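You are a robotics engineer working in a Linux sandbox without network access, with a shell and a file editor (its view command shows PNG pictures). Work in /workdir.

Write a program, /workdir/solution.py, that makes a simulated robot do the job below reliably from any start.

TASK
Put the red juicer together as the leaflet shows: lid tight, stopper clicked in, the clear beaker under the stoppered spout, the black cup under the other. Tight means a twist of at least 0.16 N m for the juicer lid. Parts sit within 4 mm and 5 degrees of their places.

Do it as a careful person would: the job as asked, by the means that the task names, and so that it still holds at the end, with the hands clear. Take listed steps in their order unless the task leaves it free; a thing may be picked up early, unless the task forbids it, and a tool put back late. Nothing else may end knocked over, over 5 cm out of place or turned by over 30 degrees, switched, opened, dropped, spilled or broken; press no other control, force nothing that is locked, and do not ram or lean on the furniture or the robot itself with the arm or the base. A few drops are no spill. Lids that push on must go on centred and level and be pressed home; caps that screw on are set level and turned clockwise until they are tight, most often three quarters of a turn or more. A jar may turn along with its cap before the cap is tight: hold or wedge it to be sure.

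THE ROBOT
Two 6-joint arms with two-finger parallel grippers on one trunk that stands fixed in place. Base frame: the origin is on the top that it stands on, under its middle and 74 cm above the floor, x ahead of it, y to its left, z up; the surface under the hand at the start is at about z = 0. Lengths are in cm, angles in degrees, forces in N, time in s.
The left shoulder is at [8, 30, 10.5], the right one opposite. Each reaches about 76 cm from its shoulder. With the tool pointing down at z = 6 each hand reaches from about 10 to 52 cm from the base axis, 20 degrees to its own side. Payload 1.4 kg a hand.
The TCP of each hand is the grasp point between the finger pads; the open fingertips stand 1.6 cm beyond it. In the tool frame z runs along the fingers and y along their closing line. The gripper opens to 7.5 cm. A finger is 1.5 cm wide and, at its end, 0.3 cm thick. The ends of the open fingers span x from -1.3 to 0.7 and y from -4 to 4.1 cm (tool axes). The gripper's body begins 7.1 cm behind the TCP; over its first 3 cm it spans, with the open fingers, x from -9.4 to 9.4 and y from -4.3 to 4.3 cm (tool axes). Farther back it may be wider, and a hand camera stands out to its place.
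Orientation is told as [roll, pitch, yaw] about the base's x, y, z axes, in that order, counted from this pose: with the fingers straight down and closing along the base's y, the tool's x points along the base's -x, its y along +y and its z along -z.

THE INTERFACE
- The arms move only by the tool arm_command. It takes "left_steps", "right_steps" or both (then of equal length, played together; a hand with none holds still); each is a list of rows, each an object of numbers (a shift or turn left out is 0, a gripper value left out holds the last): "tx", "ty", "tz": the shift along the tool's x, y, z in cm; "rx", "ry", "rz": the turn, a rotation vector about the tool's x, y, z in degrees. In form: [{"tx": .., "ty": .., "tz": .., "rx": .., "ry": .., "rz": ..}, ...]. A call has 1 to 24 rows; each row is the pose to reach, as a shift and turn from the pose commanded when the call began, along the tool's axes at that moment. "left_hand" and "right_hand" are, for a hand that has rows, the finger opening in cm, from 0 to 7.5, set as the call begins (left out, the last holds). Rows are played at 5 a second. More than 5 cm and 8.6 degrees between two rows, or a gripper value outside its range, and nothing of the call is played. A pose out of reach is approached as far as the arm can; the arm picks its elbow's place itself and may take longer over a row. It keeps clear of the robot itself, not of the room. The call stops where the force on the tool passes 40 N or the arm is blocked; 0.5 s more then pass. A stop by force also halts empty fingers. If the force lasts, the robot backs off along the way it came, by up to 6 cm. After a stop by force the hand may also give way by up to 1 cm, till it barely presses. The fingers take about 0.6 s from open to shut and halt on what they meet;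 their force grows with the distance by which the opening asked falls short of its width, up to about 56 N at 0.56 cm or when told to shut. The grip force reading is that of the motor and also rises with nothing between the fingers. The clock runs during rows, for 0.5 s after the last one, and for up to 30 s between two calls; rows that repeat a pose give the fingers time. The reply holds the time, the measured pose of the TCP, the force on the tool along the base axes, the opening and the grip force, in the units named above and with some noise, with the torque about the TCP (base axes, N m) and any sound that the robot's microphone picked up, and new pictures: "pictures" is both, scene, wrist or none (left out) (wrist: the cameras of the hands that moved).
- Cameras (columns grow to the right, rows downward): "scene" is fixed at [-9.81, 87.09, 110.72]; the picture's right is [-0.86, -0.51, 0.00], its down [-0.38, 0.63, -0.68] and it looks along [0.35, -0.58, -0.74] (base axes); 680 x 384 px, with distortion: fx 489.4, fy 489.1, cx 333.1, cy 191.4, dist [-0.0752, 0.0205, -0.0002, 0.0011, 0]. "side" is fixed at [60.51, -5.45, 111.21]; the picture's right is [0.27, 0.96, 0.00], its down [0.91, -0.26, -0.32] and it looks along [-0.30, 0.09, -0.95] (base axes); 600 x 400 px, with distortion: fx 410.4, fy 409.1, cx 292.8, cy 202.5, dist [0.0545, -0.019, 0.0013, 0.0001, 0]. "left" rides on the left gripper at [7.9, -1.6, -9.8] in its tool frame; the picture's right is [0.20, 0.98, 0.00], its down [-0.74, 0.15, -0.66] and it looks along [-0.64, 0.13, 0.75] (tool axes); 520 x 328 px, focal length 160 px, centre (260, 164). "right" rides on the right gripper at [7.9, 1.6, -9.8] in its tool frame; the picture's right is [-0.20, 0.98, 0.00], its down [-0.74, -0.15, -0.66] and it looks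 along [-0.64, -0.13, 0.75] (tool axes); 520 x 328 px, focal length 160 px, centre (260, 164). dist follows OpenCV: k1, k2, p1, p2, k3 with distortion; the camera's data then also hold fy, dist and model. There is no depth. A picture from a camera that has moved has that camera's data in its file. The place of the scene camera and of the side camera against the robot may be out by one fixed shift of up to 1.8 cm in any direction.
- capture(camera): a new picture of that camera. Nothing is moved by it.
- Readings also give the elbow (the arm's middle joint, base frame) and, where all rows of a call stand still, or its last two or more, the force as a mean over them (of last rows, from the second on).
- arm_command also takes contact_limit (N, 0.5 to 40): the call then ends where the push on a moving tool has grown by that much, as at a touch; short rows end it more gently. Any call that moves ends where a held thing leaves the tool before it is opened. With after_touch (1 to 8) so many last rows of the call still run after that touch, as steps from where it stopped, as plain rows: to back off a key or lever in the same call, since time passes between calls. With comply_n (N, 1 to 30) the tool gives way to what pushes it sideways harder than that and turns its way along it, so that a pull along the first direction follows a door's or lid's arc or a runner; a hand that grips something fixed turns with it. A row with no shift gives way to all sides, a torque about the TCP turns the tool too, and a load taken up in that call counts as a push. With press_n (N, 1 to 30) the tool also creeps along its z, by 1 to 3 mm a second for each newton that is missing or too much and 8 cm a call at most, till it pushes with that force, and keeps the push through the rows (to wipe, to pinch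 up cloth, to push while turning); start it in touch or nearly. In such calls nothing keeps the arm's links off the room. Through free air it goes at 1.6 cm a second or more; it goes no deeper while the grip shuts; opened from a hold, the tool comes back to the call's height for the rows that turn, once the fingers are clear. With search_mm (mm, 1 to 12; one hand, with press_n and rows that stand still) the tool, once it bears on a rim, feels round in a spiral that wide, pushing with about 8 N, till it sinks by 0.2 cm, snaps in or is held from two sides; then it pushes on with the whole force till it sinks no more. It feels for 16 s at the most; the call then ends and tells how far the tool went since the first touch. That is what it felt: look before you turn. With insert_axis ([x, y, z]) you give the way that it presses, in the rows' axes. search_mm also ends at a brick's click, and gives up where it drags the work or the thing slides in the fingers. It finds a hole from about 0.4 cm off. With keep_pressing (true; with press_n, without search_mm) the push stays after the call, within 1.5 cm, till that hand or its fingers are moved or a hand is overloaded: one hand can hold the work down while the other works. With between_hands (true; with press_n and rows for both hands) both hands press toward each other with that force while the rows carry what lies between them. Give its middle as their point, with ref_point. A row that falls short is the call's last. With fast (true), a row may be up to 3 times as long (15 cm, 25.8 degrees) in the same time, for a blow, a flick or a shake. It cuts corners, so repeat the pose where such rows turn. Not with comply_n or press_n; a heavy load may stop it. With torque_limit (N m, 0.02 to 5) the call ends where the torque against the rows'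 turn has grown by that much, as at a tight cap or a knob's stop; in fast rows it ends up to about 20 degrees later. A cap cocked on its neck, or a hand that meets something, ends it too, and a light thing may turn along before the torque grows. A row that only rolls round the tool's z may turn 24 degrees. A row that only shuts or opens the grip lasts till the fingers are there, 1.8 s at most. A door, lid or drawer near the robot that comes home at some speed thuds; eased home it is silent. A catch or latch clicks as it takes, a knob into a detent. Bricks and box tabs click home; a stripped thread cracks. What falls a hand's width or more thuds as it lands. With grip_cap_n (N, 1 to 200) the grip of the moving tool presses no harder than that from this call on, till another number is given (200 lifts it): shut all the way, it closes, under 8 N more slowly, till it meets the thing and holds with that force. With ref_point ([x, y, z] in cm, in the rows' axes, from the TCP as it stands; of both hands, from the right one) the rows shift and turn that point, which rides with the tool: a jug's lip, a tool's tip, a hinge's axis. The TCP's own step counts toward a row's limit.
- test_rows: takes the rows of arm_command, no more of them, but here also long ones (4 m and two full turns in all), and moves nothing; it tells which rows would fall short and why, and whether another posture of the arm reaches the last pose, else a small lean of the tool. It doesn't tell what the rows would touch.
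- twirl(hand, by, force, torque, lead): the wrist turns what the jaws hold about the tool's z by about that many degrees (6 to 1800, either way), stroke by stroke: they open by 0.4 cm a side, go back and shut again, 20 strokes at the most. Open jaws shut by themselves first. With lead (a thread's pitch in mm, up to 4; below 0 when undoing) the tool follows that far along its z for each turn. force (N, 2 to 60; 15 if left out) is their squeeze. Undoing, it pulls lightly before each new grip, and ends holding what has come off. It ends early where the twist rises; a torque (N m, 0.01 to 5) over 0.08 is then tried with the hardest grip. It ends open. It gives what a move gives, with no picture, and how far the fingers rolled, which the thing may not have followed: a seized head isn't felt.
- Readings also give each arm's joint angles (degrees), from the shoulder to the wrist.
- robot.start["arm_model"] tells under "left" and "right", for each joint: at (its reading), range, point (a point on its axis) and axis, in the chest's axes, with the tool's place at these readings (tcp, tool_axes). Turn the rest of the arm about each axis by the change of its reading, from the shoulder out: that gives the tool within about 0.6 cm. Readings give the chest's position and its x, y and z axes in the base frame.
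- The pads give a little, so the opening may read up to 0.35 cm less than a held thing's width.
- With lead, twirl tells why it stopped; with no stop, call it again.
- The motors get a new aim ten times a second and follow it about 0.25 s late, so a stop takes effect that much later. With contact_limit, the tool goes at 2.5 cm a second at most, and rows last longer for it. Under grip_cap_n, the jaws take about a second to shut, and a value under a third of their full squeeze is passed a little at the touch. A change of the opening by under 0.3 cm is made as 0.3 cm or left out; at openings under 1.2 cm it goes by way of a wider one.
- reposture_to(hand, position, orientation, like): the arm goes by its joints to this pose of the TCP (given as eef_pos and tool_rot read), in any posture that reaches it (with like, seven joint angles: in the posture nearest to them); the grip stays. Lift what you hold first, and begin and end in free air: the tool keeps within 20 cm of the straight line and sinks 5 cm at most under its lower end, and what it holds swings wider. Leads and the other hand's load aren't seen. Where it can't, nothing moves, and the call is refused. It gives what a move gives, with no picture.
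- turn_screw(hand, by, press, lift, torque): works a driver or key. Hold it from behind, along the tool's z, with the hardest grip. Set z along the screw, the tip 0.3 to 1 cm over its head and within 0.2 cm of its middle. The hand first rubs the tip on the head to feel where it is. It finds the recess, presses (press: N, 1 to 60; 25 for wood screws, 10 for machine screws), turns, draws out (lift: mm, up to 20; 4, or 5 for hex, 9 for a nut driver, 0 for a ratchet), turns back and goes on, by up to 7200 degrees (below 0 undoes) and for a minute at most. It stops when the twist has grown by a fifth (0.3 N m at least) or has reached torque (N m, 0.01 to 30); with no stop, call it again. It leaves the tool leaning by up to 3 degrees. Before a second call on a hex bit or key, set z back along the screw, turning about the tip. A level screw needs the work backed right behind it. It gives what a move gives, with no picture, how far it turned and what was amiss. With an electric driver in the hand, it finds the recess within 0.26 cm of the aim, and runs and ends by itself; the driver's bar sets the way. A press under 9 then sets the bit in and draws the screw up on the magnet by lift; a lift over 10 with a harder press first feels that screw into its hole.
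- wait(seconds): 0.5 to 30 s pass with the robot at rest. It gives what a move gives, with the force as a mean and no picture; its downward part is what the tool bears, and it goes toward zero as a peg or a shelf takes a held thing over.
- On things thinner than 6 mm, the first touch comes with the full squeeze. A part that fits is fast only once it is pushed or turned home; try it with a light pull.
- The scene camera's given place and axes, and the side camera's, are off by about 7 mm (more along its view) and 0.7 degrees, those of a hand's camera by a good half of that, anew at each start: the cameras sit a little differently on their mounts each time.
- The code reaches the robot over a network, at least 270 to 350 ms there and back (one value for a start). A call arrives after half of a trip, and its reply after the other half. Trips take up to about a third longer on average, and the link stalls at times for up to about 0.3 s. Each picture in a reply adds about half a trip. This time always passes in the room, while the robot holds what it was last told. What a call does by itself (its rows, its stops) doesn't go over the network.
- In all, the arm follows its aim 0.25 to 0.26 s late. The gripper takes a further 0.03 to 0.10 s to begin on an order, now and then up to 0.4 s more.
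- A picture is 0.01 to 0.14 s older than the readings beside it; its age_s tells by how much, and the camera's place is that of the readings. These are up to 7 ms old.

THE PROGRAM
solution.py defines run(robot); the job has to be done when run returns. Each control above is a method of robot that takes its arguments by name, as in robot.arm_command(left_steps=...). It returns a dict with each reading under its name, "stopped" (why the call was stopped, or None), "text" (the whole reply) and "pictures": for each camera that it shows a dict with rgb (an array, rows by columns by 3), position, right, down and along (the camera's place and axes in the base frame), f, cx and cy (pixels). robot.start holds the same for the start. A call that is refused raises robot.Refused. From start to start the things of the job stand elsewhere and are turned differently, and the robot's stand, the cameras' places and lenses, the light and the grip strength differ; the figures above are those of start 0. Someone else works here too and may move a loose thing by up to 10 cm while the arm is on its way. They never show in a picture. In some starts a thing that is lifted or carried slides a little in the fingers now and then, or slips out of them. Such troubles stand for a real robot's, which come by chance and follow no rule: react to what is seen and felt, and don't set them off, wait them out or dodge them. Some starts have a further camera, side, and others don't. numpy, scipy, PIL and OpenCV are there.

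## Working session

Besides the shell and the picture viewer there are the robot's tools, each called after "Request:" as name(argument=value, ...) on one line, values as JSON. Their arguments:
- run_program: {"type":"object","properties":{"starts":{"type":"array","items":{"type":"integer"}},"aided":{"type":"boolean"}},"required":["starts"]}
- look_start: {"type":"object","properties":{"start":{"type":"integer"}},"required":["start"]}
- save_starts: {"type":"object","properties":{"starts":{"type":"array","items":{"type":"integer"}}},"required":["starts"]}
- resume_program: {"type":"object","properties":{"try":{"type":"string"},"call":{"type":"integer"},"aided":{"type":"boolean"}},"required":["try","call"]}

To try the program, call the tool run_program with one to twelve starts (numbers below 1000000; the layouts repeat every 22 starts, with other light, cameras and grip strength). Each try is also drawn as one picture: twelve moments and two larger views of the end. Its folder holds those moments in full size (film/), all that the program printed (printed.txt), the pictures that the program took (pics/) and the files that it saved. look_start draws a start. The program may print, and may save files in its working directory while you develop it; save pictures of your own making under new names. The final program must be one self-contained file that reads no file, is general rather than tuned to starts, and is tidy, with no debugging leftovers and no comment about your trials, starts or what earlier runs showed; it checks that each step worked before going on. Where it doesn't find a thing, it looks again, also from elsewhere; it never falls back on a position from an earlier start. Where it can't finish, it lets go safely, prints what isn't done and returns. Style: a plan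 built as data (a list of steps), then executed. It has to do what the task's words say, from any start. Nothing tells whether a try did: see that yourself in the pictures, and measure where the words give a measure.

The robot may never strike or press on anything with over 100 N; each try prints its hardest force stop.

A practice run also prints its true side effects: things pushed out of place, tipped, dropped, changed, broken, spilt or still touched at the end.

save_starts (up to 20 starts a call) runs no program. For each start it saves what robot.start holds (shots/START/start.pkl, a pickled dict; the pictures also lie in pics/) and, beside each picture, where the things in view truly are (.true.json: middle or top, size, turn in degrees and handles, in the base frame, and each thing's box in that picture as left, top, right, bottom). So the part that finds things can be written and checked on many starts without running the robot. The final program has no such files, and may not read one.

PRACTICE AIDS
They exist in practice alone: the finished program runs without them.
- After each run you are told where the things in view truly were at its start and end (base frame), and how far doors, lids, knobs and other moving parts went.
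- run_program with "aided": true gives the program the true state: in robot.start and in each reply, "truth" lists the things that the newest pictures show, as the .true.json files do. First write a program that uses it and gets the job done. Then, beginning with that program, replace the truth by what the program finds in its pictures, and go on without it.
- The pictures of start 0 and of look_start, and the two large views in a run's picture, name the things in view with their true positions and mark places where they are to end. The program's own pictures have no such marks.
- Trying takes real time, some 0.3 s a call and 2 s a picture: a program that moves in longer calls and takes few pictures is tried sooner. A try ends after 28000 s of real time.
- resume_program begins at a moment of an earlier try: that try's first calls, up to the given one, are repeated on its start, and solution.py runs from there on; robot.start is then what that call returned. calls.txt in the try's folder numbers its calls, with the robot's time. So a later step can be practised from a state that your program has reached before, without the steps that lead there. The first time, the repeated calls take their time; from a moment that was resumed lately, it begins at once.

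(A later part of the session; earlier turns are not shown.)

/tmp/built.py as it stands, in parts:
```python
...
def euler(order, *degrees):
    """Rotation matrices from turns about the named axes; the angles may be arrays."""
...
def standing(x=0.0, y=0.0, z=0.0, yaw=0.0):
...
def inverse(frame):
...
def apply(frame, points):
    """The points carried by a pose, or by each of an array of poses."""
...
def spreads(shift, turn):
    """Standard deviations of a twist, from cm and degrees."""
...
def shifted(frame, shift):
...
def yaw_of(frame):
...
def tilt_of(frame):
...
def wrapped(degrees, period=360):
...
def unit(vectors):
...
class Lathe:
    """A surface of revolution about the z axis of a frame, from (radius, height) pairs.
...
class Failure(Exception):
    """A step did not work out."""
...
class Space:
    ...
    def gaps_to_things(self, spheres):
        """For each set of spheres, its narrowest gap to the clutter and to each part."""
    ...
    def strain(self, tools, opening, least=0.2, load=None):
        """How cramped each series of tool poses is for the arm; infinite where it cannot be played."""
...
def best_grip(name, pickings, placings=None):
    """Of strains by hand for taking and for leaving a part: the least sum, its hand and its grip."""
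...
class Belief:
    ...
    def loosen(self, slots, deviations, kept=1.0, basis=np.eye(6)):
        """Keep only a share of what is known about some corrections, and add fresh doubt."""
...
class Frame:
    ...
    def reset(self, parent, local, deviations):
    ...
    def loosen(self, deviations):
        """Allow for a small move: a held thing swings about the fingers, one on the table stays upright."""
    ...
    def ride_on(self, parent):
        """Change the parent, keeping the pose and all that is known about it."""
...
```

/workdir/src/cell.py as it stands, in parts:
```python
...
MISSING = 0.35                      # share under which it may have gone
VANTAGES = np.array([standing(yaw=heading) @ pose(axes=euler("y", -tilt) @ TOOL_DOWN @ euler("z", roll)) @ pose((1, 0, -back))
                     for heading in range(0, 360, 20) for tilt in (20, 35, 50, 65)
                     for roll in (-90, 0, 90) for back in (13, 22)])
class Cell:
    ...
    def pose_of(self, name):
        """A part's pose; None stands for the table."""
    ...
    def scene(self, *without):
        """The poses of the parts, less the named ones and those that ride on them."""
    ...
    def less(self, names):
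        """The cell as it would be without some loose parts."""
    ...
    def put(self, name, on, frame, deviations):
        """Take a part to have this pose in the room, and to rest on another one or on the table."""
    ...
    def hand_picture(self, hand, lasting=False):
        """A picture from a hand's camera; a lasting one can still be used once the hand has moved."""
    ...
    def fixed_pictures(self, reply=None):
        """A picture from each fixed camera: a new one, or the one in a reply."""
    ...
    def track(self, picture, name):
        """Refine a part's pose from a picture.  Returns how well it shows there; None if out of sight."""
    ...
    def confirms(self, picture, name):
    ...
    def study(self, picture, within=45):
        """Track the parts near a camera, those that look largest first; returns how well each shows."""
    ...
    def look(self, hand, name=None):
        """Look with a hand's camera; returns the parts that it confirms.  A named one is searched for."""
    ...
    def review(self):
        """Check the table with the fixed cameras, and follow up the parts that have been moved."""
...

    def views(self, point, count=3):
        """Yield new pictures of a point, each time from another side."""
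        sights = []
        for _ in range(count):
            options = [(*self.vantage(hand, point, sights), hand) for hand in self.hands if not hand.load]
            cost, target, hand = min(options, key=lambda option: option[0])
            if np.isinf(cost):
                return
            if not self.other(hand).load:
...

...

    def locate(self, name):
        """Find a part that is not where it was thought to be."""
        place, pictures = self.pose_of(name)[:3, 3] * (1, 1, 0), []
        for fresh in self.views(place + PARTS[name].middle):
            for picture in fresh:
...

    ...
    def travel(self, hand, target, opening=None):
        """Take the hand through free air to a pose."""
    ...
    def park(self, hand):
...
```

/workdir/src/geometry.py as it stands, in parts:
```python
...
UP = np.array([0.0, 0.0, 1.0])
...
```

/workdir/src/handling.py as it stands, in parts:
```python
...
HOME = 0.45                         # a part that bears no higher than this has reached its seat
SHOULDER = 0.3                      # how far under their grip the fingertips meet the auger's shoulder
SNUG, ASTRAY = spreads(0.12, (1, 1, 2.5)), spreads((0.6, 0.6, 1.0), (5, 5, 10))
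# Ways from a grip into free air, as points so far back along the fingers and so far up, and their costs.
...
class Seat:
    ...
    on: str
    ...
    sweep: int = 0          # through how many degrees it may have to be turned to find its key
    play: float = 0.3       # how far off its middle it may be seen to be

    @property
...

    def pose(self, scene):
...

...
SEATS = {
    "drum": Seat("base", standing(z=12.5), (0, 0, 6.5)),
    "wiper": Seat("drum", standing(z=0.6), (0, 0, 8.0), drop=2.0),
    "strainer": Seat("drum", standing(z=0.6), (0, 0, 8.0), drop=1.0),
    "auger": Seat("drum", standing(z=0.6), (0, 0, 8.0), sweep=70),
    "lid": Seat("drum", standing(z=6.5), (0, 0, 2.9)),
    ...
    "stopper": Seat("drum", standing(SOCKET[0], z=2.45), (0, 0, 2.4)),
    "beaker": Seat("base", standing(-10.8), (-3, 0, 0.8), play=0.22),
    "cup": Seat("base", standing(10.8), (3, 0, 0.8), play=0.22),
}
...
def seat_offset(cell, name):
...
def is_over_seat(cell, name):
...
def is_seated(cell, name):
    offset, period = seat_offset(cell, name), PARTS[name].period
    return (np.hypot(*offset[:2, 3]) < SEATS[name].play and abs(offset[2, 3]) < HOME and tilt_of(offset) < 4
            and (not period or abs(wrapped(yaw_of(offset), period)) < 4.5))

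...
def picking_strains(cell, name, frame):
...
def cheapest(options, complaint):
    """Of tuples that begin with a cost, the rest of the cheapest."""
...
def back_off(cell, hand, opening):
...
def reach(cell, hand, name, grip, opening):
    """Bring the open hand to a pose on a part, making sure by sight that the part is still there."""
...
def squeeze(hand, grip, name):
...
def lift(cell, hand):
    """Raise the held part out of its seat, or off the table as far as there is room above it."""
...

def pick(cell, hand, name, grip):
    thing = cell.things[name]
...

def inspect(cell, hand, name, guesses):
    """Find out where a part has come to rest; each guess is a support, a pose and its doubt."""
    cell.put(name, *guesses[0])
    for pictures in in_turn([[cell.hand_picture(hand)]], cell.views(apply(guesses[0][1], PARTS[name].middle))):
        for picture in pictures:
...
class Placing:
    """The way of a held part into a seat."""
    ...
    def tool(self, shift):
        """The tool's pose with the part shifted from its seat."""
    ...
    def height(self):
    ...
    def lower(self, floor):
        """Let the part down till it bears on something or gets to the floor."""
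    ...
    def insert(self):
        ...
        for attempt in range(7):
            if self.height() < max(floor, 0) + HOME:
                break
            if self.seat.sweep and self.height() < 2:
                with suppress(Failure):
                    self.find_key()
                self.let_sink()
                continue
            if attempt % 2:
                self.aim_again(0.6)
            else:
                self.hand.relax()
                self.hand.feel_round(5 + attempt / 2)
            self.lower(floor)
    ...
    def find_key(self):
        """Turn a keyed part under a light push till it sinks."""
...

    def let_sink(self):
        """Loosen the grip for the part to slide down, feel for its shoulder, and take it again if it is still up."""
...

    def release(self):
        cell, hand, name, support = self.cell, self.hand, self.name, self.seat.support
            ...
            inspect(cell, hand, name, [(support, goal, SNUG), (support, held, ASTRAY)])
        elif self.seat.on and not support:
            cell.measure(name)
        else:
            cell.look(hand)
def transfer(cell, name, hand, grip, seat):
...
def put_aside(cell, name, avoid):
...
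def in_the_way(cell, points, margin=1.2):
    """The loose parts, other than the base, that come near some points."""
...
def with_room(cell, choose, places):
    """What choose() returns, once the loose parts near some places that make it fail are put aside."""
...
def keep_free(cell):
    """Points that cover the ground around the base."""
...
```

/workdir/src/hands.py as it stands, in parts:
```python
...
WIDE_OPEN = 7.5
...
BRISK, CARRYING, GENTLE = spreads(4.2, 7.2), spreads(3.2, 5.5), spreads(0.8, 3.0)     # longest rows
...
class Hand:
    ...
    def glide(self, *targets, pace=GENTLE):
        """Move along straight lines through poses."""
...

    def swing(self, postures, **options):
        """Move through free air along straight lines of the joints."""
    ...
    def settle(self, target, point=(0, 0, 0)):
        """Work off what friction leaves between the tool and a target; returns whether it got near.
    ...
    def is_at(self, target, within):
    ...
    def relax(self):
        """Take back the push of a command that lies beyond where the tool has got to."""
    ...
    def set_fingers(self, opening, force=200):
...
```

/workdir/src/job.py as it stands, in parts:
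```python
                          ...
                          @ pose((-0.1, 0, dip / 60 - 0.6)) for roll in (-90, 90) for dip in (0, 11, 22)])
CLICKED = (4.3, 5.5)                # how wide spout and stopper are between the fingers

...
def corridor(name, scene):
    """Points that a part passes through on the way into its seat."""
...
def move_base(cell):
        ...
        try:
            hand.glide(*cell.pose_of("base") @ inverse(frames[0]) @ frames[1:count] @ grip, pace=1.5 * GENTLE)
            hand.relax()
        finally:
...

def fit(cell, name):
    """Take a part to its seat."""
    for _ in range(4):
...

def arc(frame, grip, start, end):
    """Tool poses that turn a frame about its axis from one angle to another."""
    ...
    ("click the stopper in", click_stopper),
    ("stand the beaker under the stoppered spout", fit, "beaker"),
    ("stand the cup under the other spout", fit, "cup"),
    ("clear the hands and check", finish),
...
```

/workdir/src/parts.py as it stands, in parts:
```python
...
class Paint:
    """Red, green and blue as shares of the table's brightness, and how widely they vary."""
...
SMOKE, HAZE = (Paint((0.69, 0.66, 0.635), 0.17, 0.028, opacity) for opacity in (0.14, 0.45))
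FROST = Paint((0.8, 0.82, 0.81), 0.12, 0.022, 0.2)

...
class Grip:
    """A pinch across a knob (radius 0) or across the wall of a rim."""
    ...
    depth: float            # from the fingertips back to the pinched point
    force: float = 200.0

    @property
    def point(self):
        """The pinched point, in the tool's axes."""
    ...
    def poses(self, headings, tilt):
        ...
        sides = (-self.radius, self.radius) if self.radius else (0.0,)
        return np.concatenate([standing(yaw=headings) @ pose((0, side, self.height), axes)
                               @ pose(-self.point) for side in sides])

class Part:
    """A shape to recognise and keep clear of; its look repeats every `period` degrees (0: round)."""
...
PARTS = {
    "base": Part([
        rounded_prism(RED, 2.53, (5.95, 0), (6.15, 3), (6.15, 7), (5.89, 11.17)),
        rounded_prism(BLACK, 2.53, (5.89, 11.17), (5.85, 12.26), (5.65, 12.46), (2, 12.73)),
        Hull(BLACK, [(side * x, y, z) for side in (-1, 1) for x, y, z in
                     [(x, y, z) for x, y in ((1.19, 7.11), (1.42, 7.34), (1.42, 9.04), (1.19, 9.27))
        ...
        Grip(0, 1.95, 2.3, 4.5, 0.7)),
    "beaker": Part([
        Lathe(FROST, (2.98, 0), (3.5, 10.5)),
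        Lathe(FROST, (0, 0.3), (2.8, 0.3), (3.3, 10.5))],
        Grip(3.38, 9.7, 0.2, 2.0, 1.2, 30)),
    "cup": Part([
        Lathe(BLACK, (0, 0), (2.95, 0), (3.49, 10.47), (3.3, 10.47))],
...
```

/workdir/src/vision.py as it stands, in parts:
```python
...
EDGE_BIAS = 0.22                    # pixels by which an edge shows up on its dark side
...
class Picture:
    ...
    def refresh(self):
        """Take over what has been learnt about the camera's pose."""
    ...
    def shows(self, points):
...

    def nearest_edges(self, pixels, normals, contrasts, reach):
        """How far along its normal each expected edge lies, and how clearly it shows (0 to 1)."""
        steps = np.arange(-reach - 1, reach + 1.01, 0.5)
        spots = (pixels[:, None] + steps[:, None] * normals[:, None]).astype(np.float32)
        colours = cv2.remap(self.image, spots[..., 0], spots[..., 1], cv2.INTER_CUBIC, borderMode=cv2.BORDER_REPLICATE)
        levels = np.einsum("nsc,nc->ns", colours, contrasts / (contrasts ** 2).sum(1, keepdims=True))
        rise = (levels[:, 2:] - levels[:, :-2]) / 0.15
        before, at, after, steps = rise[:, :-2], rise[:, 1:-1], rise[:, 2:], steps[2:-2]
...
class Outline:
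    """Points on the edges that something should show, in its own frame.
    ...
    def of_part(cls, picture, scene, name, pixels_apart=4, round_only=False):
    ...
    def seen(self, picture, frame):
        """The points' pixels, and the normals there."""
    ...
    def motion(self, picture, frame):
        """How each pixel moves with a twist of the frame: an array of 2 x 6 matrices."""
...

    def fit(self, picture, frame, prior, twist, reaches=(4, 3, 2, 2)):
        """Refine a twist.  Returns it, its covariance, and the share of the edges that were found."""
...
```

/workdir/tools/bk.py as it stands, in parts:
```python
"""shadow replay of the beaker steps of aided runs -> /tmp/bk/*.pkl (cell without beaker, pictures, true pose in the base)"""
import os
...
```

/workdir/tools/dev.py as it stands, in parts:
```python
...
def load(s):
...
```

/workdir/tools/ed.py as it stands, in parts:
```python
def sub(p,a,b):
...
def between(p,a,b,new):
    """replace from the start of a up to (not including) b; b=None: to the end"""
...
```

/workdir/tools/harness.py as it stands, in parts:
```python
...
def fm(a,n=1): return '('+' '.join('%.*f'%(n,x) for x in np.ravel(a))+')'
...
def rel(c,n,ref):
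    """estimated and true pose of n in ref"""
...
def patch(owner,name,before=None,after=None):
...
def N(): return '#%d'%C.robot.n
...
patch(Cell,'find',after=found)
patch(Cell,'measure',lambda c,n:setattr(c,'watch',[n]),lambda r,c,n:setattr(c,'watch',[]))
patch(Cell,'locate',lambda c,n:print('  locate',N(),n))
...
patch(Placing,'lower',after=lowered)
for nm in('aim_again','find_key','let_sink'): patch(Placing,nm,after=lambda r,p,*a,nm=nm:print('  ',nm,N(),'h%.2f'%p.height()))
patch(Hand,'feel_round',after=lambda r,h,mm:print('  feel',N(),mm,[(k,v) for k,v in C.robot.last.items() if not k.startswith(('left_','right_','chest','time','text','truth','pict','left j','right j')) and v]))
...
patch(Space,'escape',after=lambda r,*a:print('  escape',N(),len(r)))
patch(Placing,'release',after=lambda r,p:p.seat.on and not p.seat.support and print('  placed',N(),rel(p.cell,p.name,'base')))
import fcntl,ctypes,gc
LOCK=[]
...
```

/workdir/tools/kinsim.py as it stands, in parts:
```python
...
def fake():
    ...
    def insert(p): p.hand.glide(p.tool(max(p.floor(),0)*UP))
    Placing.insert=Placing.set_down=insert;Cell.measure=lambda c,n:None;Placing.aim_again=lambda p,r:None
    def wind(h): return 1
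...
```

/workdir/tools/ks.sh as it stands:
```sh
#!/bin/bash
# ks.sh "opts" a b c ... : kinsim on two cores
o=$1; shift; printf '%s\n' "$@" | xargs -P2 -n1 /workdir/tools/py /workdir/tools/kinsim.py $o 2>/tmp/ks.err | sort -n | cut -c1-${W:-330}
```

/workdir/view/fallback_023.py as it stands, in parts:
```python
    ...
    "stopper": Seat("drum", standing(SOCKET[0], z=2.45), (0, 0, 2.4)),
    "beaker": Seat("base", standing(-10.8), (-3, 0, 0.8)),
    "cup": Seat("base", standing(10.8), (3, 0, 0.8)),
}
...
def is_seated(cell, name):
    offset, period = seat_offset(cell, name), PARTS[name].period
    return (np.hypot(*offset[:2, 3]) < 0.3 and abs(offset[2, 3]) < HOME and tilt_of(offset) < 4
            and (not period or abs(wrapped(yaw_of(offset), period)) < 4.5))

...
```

```bash
cd /workdir && grep -n "def best_grip" -B28 -A18 src/planning.py | sed -n 1,75p; grep -n "def strains" -A14 src/planning.py
```

```text
178-@cache
179-def grips(name):
180-    """Tool poses on a part, by tilt, side of the rim and heading."""
181-    return np.array([PARTS[name].grip.poses(HEADINGS, tilt) for tilt in TILTS]).reshape(len(TILTS), -1, len(HEADINGS), 4, 4)
182-
183-
184-@cache
185-def awkwardness(name):
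186-    """A cost for each grip: infinite where the open hand would meet the part itself or the table under it."""
187-    part = PARTS[name]
188-    finger = FINGER_SPHERES + (0, part.grip.opening / 2, 0, 0)
189-    camera = np.c_[HAND_CAMERA * [(1, 1, 1), (1, -1, 1)], (2.1, 2.1)]
190-    spheres = carried(grips(name), np.vstack([finger, finger * (1, -1, 1, 1), PALM_SPHERES, camera]))
191-    room = np.minimum(gaps(part.tree, spheres[..., :3], spheres[..., 3]).min(-1), 0.6)
192-    above_table = (spheres[..., 2] - spheres[..., 3]).min(-1)
193-    return np.where((room > 0.05) & (above_table > 0.5), 5 * (0.6 - room) + TILTS[:, None, None] / 40, np.inf)
194-
195-
196-def turned(strains, degrees):
197-    """The strains of the same grips once the part is turned about its axis."""
198-    return np.roll(strains, -round(degrees / HEADINGS[1]), axis=-1)
199-
200-
201-def fitting_turns(name):
202-    """The turns about its own axis that leave a part as it was."""
203-    return np.arange(0, 360, PARTS[name].period or HEADINGS[1])
204-
205-
206:def best_grip(name, pickings, placings=None):
207-    """Of strains by hand for taking and for leaving a part: the least sum, its hand and its grip."""
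208-    options = []
209-    for hand, picking in pickings.items():
210-        placing = np.min([turned(placings[hand], turn) for turn in fitting_turns(name)], axis=0) if placings else 0
211-        total = picking + placing + awkwardness(name)
212-        options.append((total.min(), hand, grips(name)[np.unravel_index(total.argmin(), total.shape)]))
213-    return min(options, key=lambda option: option[0])
169:    def strains(self, name, frame, way, opening, least):
170-        """The strain of each grip on a part that moves from a pose along a straight way."""
171-        result = np.full(awkwardness(name).shape, np.inf)
172-        usable = np.broadcast_to(np.isfinite(awkwardness(name)).any(-1, keepdims=True), result.shape)
173-        tools = shifted(frame @ grips(name)[usable][:, None], np.linspace(0, 1, 3)[:, None] * way)
174-        result[usable] = self.strain(tools, opening, least)
175-        return result
176-
177-
178-@cache
179-def grips(name):
180-    """Tool poses on a part, by tilt, side of the rim and heading."""
181-    return np.array([PARTS[name].grip.poses(HEADINGS, tilt) for tilt in TILTS]).reshape(len(TILTS), -1, len(HEADINGS), 4, 4)
182-
183-
```

```bash
cd /workdir && cat > /tmp/e.py <<'E'
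from ed import *
# parts
sub('src/parts.py','''    force: float = 200.0

''','''    force: float = 200.0
    flare: float = 0.0      # degrees by which the wall leans outward

''')
sub('src/parts.py','''        return np.concatenate([standing(yaw=headings) @ pose((0, side, self.height), axes)
                               @ pose(-self.point) for side in sides])''','''        pinches = [pose((0, side, self.height), euler("x", -np.sign(side) * self.flare) @ axes) for side in sides]
        return np.concatenate([standing(yaw=headings) @ pinch @ pose(-self.point) for pinch in pinches])''')
sub('src/parts.py','''FROST = Paint((0.8, 0.82, 0.81), 0.12, 0.022, 0.2)''','''FROST = Paint((0.8, 0.82, 0.81), 0.12, 0.022, 0.45)''')
between('src/parts.py','''    "beaker": Part([''','''    "cup": Part([''','''    "beaker": Part([
        Lathe(FROST, (0, 0), (2.92, 0), (3.44, 10.5))],
        Grip(3.36, 9.7, 0.2, 2.0, 1.2, 30, flare=2.8)),
''')
sub('src/parts.py','''        Grip(3.38, 9.7, 0.2, 2.0, 1.2, 30)),''','''        Grip(3.36, 9.7, 0.2, 2.0, 1.2, 30, flare=2.8)),''')
# vision
sub('src/vision.py','''    def nearest_edges(self, pixels, normals, contrasts, reach):
        """How far along its normal each expected edge lies, and how clearly it shows (0 to 1)."""
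        steps = np.arange(-reach - 1, reach + 1.01, 0.5)
        spots = (pixels[:, None] + steps[:, None] * normals[:, None]).astype(np.float32)
        colours = cv2.remap(self.image, spots[..., 0], spots[..., 1], cv2.INTER_CUBIC, borderMode=cv2.BORDER_REPLICATE)
        levels = np.einsum("nsc,nc->ns", colours, contrasts / (contrasts ** 2).sum(1, keepdims=True))
''','''    def levels(self, pixels, normals, contrasts, steps):
        """The brightness at steps along the normals of expected edges, in units of their contrasts."""
        spots = np.float32(pixels[:, None] + steps[..., None] * normals[:, None]).transpose(2, 0, 1)
        colours = cv2.remap(self.image, *spots, cv2.INTER_CUBIC, borderMode=cv2.BORDER_REPLICATE)
        return np.einsum("nsc,nc->ns", colours, contrasts / (contrasts ** 2).sum(1, keepdims=True))

    def nearest_edges(self, pixels, normals, contrasts, reach):
        """How far along its normal each expected edge lies, and how clearly it shows (0 to 1)."""
        steps = np.arange(-reach - 1, reach + 1.01, 0.5)
        levels = self.levels(pixels, normals, contrasts, steps)
''')
sub('src/vision.py','''    def fit(self, picture, frame, prior, twist, reaches=(4, 3, 2, 2)):''','''    def support(self, picture, frame, shifts):
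        """For each of some small shifts of the frame, how much of the outline the picture then shows."""
        pixels, normals = self.seen(picture, frame)
        steps = np.einsum("ni,nij->nj", normals, self.motion(picture, frame))[:, :3] @ shifts.T - EDGE_BIAS
        dark, bright = (picture.levels(pixels, normals, self.contrasts, steps + half) for half in (-0.5, 0.5))
        return self.weights @ np.tanh(3 * (bright - dark))

    def fit(self, picture, frame, prior, twist, reaches=(4, 3, 2, 2)):''')
# cell
between('src/cell.py','''    def views(self, point, count=3):''','''    def locate(self, name):''','''    def views(self, point, count=3, name=None):
        """Yield new pictures of a point, or of the part that is there, each time from another side."""
        sights = []
        for _ in range(count):
            options = [(*self.vantage(hand, point, sights, name), hand) for hand in self.hands if not hand.load]
            cost, target, hand = min(options, key=lambda option: option[0])
            if np.isinf(cost):
                return
            if not self.other(hand).load:
                self.park(self.other(hand))
            self.travel(hand, target, WIDE_OPEN)
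            sights.append(unit(hand.camera.pose[:3, 3] - point))
            yield [self.hand_picture(hand, lasting=True), *self.fixed_pictures()]

    def vantage(self, hand, point, sights, name):
        """The cost and the pose of a hand's best view of a point, away from the sights tried before."""
        space, tools = self.space(hand, parked=not self.other(hand).load), shifted(VANTAGES, point)
        tools = tools[tools[:, 2, 3] > 16]
        eyes = apply(tools, hand.mount[None, :3, 3])[:, 0]
        line = np.insert(np.linspace(point, eyes, 10, axis=1), 3, 1.5, axis=-1)
        blocked = np.clip(1 - self.space(hand, self.scene(name)).gaps_to_things(line) / 2, 0, 1).mean(1)
        repeated = np.max([unit(eyes - point) @ sight for sight in sights] + [0 * blocked + 0.5], axis=0)
        cost = (space.strain(tools[:, None], WIDE_OPEN, 2) + 8 * np.abs(unit(eyes - point)[:, 2] - 0.65)
                + np.linalg.norm(eyes - point, axis=1) / 4 + 40 * blocked + 20 * repeated)
        return cost.min(), tools[cost.argmin()]

    def measure(self, name):
        """Find the exact place of a part beside the base: where three views together show its edges best."""
        thing, base, pictures = self.things[name], self.things["base"], []
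        base.loosen(spreads(0.1, 1))
        for fresh in self.views(apply(thing.pose, PARTS[name].middle), 3, name):
            for picture in fresh:
                self.less([name]).study(picture, np.inf)
            pictures.append(fresh[0])
        for step in (0.1, 0.025):
            shifts, support = step * np.mgrid[-15:16, -15:16, :1].reshape(3, -1).T, 0
            for picture in pictures:
                picture.refresh()
                outline = Outline.of_part(picture, self.scene(), name, 2)
                support += outline.support(picture, thing.pose, shifts) if len(outline.points) else 0
            thing.reset(base, inverse(base.pose) @ thing.pose @ pose(shifts[np.argmax(support)]), spreads(0.01, 0.1))
        thing.ride_on(None)
        if not any(self.confirms(picture, name) for picture in pictures):
            self.locate(name)
            raise Failure(f"the {name} does not show where it was set down")

''')
sub('src/cell.py','''        for fresh in self.views(place + PARTS[name].middle):''','''        for fresh in self.views(place + PARTS[name].middle, 3, name):''')
# hands
sub('src/hands.py','''    def swing(self, postures, **options):''','''    def haul(self, *targets, within):
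        """Glide with a load that makes the arm give, and pull on until it has followed."""
        self.glide(*targets, pace=1.5 * GENTLE)
        for _ in range(3):
            if not self.is_at(targets[-1], within):
                self.glide(targets[-1], pace=1.5 * GENTLE)

    def swing(self, postures, **options):''')
# handling
sub('src/handling.py','''SHOULDER = 0.3                      # how far under their grip the fingertips meet the auger's shoulder
''','''UNKEYED = 1.4                       # how far above its seat the auger rests until it has found its key
''')
sub('src/handling.py','''    play: float = 0.3       # how far off its middle it may be seen to be
''','''    play: float = 4.5       # by how many degrees it may be seen to be turned
''')
sub('src/handling.py','''(0, 0, 8.0), drop=2.0),''','''(0, 0, 8.0), drop=2.0, play=8),''')
sub('src/handling.py','''(-3, 0, 0.8), play=0.22),''','''(-3, 0, 0.8)),''')
sub('src/handling.py','''(3, 0, 0.8), play=0.22),''','''(3, 0, 0.8)),''')
sub('src/handling.py','''    return (np.hypot(*offset[:2, 3]) < SEATS[name].play and abs(offset[2, 3]) < HOME and tilt_of(offset) < 4
            and (not period or abs(wrapped(yaw_of(offset), period)) < 4.5))''','''    return (np.hypot(*offset[:2, 3]) < 0.3 and abs(offset[2, 3]) < HOME and tilt_of(offset) < 4
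            and (not period or abs(wrapped(yaw_of(offset), period)) < SEATS[name].play))''')
between('src/handling.py','''def pick(cell, hand, name, grip):''','''def inspect(''','''def grasp(cell, hand, name):
    squeeze(hand, PARTS[name].grip, name)
    cell.things[name].ride_on(hand.tool)
    cell.things[name].loosen(spreads(0.15, 2.5))
    hand.load = name


def pick(cell, hand, name, grip):
    reach(cell, hand, name, grip, PARTS[name].grip.opening)
    if SEATS[name].sweep and is_over_seat(cell, name):
        cell.put(name, SEATS[name].on, SEATS[name].pose(cell.scene()), SNUG) if False else None
    grasp(cell, hand, name)
    lift(cell, hand)
    cell.look(hand, name)


def nudge(cell, name, aim):
    """Lift a standing part by a hair, and set it down, blind, at a small offset from its seat."""
    shift, pickings = aim - seat_offset(cell, name)[:3, 3], picking_strains(cell, name, cell.pose_of(name))
    hand, grip = cheapest([best_grip(name, pickings)], f"no grip takes the {name}")
    reach(cell, hand, name, grip, PARTS[name].grip.opening)
    start, seat, frame = hand.pose, SEATS[name].pose(cell.scene()), cell.pose_of(name)
    end, exact = shifted(start, seat[:3, :3] @ shift), shifted(frame @ grip, apply(seat, aim) - frame[:3, 3])
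    end = end @ pose((0, (inverse(end) @ exact)[1, 3], 0))      # the fingers centre the wall between them
    grasp(cell, hand, name)
    hand.glide(shifted(start, 0.6 * UP), shifted(end, 0.6 * UP))
    hand.settle(shifted(end, 0.6 * UP))
    hand.glide(end)
    hand.settle(end)
    cell.put(name, None, cell.pose_of(name), 2.5 * SNUG)
    hand.load = None
    back_off(cell, hand, PARTS[name].grip.opening)


''')
sub('src/handling.py','''    if SEATS[name].sweep and is_over_seat(cell, name):
        cell.put(name, SEATS[name].on, SEATS[name].pose(cell.scene()), SNUG) if False else None
''','')
sub('src/handling.py','''cell.views(apply(guesses[0][1], PARTS[name].middle))):''','''cell.views(apply(guesses[0][1], PARTS[name].middle), 3, name)):''')
between('src/handling.py','''            if self.height() < max(floor, 0) + HOME:
                break
            if self.seat.sweep''','''            if attempt % 2:''','''            if self.seat.sweep and self.height() < 2:
                with suppress(Failure):
                    self.find_key()
                if self.sinks():
                    return
                self.lower(floor)
                continue
            if self.height() < max(floor, 0) + HOME:
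                break
''')
between('src/handling.py','''    def let_sink(self):''','''    def release(self):''','''    def sinks(self):
        """Let a keyed part slide down between the fingers; where they find it still up, they take it again."""
        hand, goal = self.hand, self.goal(self.yaw)
        hand.relax()
        hand.set_fingers(self.grip.width + 0.9)
        foot = apply(hand.pose, self.grip.point) - self.grip.height * UP
        self.thing.reset(hand.tool, inverse(hand.pose) @ standing(*foot, yaw_of(goal)), SNUG)
        hand.glide(self.tool(UNKEYED * UP))
        hand.settle(self.tool(UNKEYED * UP))
        hand.set_fingers(0, self.grip.force)
        return hand.opening < self.grip.width / 2

''')
sub('src/handling.py','''        elif self.seat.on and not support:
            cell.measure(name)
        else:''','''        elif support or not self.seat.on:''')
# job
sub('src/job.py','''            hand.glide(*cell.pose_of("base") @ inverse(frames[0]) @ frames[1:count] @ grip, pace=1.5 * GENTLE)
''','''            hand.haul(*cell.pose_of("base") @ inverse(frames[0]) @ frames[1:count] @ grip, within=spreads(0.8, 4))
''')
between('src/job.py','''def fit(cell, name):''','''def arc(''','''def carry_toward_seat(cell, name):
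    cell.review()
    for other in in_the_way(cell, corridor(name, cell.scene(name))):
        if other != name:
            put_aside(cell, other, keep_free(cell))
    ends = np.array([cell.pose_of(name), SEATS[name].pose(cell.scene())])[:, :3, 3]
    transfer(cell, name, *with_room(cell, partial(choose_transfer, name=name), ends))


def fit(cell, name):
    """Put a part into its seat."""
    for _ in range(4):
        if not is_seated(cell, name):
            carry_toward_seat(cell, name)
    if not is_seated(cell, name):
        raise Failure(f"the {name} does not sit right")


def stand(cell, name):
    """Stand a vessel under its spout, and nudge it until it is measured to be in its place."""
    for _ in range(4):
        if not is_over_seat(cell, name):
            carry_toward_seat(cell, name)
    aim = np.zeros(3)
    for attempt, tolerance in enumerate(TOLERANCES):
        if not is_over_seat(cell, name):
            break
        cell.measure(name)
        miss = seat_offset(cell, name)[:3, 3]
        if np.linalg.norm(miss) < tolerance:
            return
        aim = np.clip(aim - 0.5 * miss * (attempt > 0), -0.4, 0.4)
        nudge(cell, name, aim)
    raise Failure(f"the {name} does not stand right")


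''')
sub('src/job.py','''CLICKED = (4.3, 5.5)''','''TOLERANCES = (0.16, 0.18, 0.2, 0.24, 0.28, 0.3)        # for a vessel's place, from one try to the next
CLICKED = (4.3, 5.5)''')
sub('src/job.py','''            fit(cell, name)
    raise Failure("the beaker and''','''            stand(cell, name)
    raise Failure("the beaker and''')
sub('src/job.py','''spout", fit, "beaker"),''','''spout", stand, "beaker"),''')
sub('src/job.py','''spout", fit, "cup"),''','''spout", stand, "cup"),''')
# harness
sub('tools/harness.py',"('aim_again','find_key','let_sink')","('aim_again','find_key','sinks')")
sub('tools/harness.py',"patch(Cell,'measure',lambda c,n:setattr(c,'watch',[n]),lambda r,c,n:setattr(c,'watch',[]))","""patch(Cell,'measure',after=lambda r,c,n:print('  measured',N(),rel(c,n,'base'),'est',fm(seat_offset(c,n)[:2,3],2),'baseyaw%.1f'%wrapped(yaw_of(c.pose_of('base'))-c.robot.truth['juicer base']['yaw'])))
patch(handling,'nudge',lambda c,n,a:print('  nudge',N(),n,fm(a[:2],2)))
patch(handling,'grasp',after=lambda r,c,h,n:n in('beaker','cup') and print('  grasp',h.side,'closing',fm((inverse(c.pose_of('base'))@h.pose)[:2,1]),'at',fm((inverse(c.pose_of('base'))@h.pose)[:2,3]),'tilt%.0f'%(180-tilt_of(h.pose))))""")
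sub('tools/harness.py',"patch(Placing,'release',after=lambda r,p:p.seat.on and not p.seat.support and print('  placed',N(),rel(p.cell,p.name,'base')))\n","")
sub('tools/kinsim.py',"Placing.insert=Placing.set_down=insert;","Placing.insert=Placing.set_down=insert;job.TOLERANCES=(-1,.3,.3);")
E
tools/py /tmp/e.py; sed -n '/def insert/,/def aim_again/p' src/handling.py; sed -n '/def find_key/,/def sinks/p' src/handling.py
```

```text
    def insert(self):
        floor = self.floor()
        self.lower(floor)
        for attempt in range(7):
            if self.seat.sweep and self.height() < 2:
                with suppress(Failure):
                    self.find_key()
                if self.sinks():
                    return
                self.lower(floor)
                continue
            if self.height() < max(floor, 0) + HOME:
                break
            if attempt % 2:
                self.aim_again(0.6)
            else:
                self.hand.relax()
                self.hand.feel_round(5 + attempt / 2)
            self.lower(floor)
        if self.height() > max(floor, 0) + HOME:
            raise Failure(f"the {self.name} does not go down")
        if self.height() < -0.9:
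            self.hand.load = None
            raise Failure(f"the {self.name} was not felt to bear on anything")

    def aim_again(self, rise):
    def find_key(self):
        """Turn a keyed part under a light push till it sinks."""
        resting = self.height()
        for self.yaw in islice(self.key_yaws, 14):
            if self.height() < max(resting - 0.3, 0.85):
                break
            self.hand.lean(self.tool((resting - 0.7) * UP), rows=3)
        self.yaw = yaw_of(inverse(self.goal(0)) @ self.thing.pose)

    def sinks(self):
```

```bash
cd /workdir && cat > /tmp/e.py <<'E'
from ed import *
sub('src/handling.py','''        elif support or not self.seat.on:''','''        else:''')
sub('src/handling.py','''    grasp(cell, hand, name)
    lift(cell, hand)''','''    try:
        grasp(cell, hand, name)
    except Failure:
        if SEATS[name].sweep and is_over_seat(cell, name):      # the fingers would have met it, had it been up
            cell.put(name, SEATS[name].on, SEATS[name].pose(cell.scene()), SNUG)
        raise
    lift(cell, hand)''')
sub('src/cell.py','''        if not any(self.confirms(picture, name) for picture in pictures):
            self.locate(name)''','''        if max((self.track(picture, name) or 0 for picture in pictures), default=0) < MISSING:
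            self.locate(name)''')
E
tools/py /tmp/e.py; tools/py tools/build.py /tmp/built.py; tools/ks.sh '' 19 2; tail -3 /tmp/ks.err
cat > /tmp/t.py <<'E'
from bk import *
import harness
# measure() on recorded pictures, from a wrong guess
E=[]
for f in sorted(glob.glob('/tmp/bk/*.pkl'))[1::3]:
    c,pics,b=pickle.load(open(f,'rb'));c.put('beaker',None,c.pose_of('base')@standing(b[0,3]+.5,b[1,3]-.7),SNUG)
    hp=[p for p in pics if p.size[0]==520][:3];c.views=lambda *a:([p] for p in hp);c.locate=lambda n:print('LOCATE');t=time.time()
    Cell.study=lambda *a:{};Cell.measure.__wrapped__(c,'beaker');print(f[17:-4],fm((inverse(c.pose_of('base'))@c.pose_of('beaker')-b)[:2,3],2),fm([c.track(p,'beaker') or 0 for p in hp],2),'%.1f'%(time.time()-t))
E
tools/py /tmp/t.py
```

```text
dups [] unused ['run'] lines 2456 long 19
2 ok t67 move-59(0 0)(t42) stay dru:l55 wip:l50 str:l55 aug:l60 lid:l60 hop:l60 pus:l70 sto:l45 bea:l45 cup:r55
19 ok t30 stay dru:r45 wip:r45 str:r45 aug:r55 lid:r50 hop:r55 pus:r65 sto:l50 bea:l45 ~3 cup:r35
46_0 (0.15 0.08) (0.71 0.67) 0.2
58_0 (-0.25 -0.12) (0.79 0.82) 0.1
58_3 (-0.13 -0.17) (0.87 0.77) 0.1
59_1 (0.07 -0.12) (0.73 0.81) 0.1
59_4 (-0.03 -0.18) (0.73 0.88) 0.2
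62_0 (-0.08 -0.03) (0.81 0.64 0.69) 0.2
63_10 (-0.20 -0.05) (0.82 0.69 0.69) 0.2
63_13 (-0.17 0.05) (0.75 0.61 0.69) 0.3
63_2 (-0.00 -0.20) (0.71 0.68 0.71) 0.2
63_5 (-0.10 -0.00) (0.76 0.65 0.83) 0.2
63_8 (-0.22 -0.08) (0.82 0.60 0.67) 0.2
```

```bash
cd /workdir && cat solution.py && wc -l src/*.py && cat tools/stub.py | head -30 && ls runs | tail -20
```

```text
import sys; sys.path.insert(0,'/workdir/tools')
from harness import go
def run(robot): go(robot)
   168 src/belief.py
   243 src/cell.py
   147 src/finding.py
   214 src/geometry.py
   464 src/handling.py
   184 src/hands.py
   332 src/job.py
   132 src/kinematics.py
   140 src/parts.py
   213 src/planning.py
   229 src/vision.py
  2466 total
import sys; sys.path.insert(0,'/workdir/tools')
from harness import go
def run(robot): go(robot)
024_start19
024_start20
024_start21
024_start37
025_start44
025_start46
025_start48
025_start58
025_start59
025_start60
025_start62
025_start63
026_start44
026_start46
026_start48
026_start58
026_start59
026_start60
026_start62
026_start63
```

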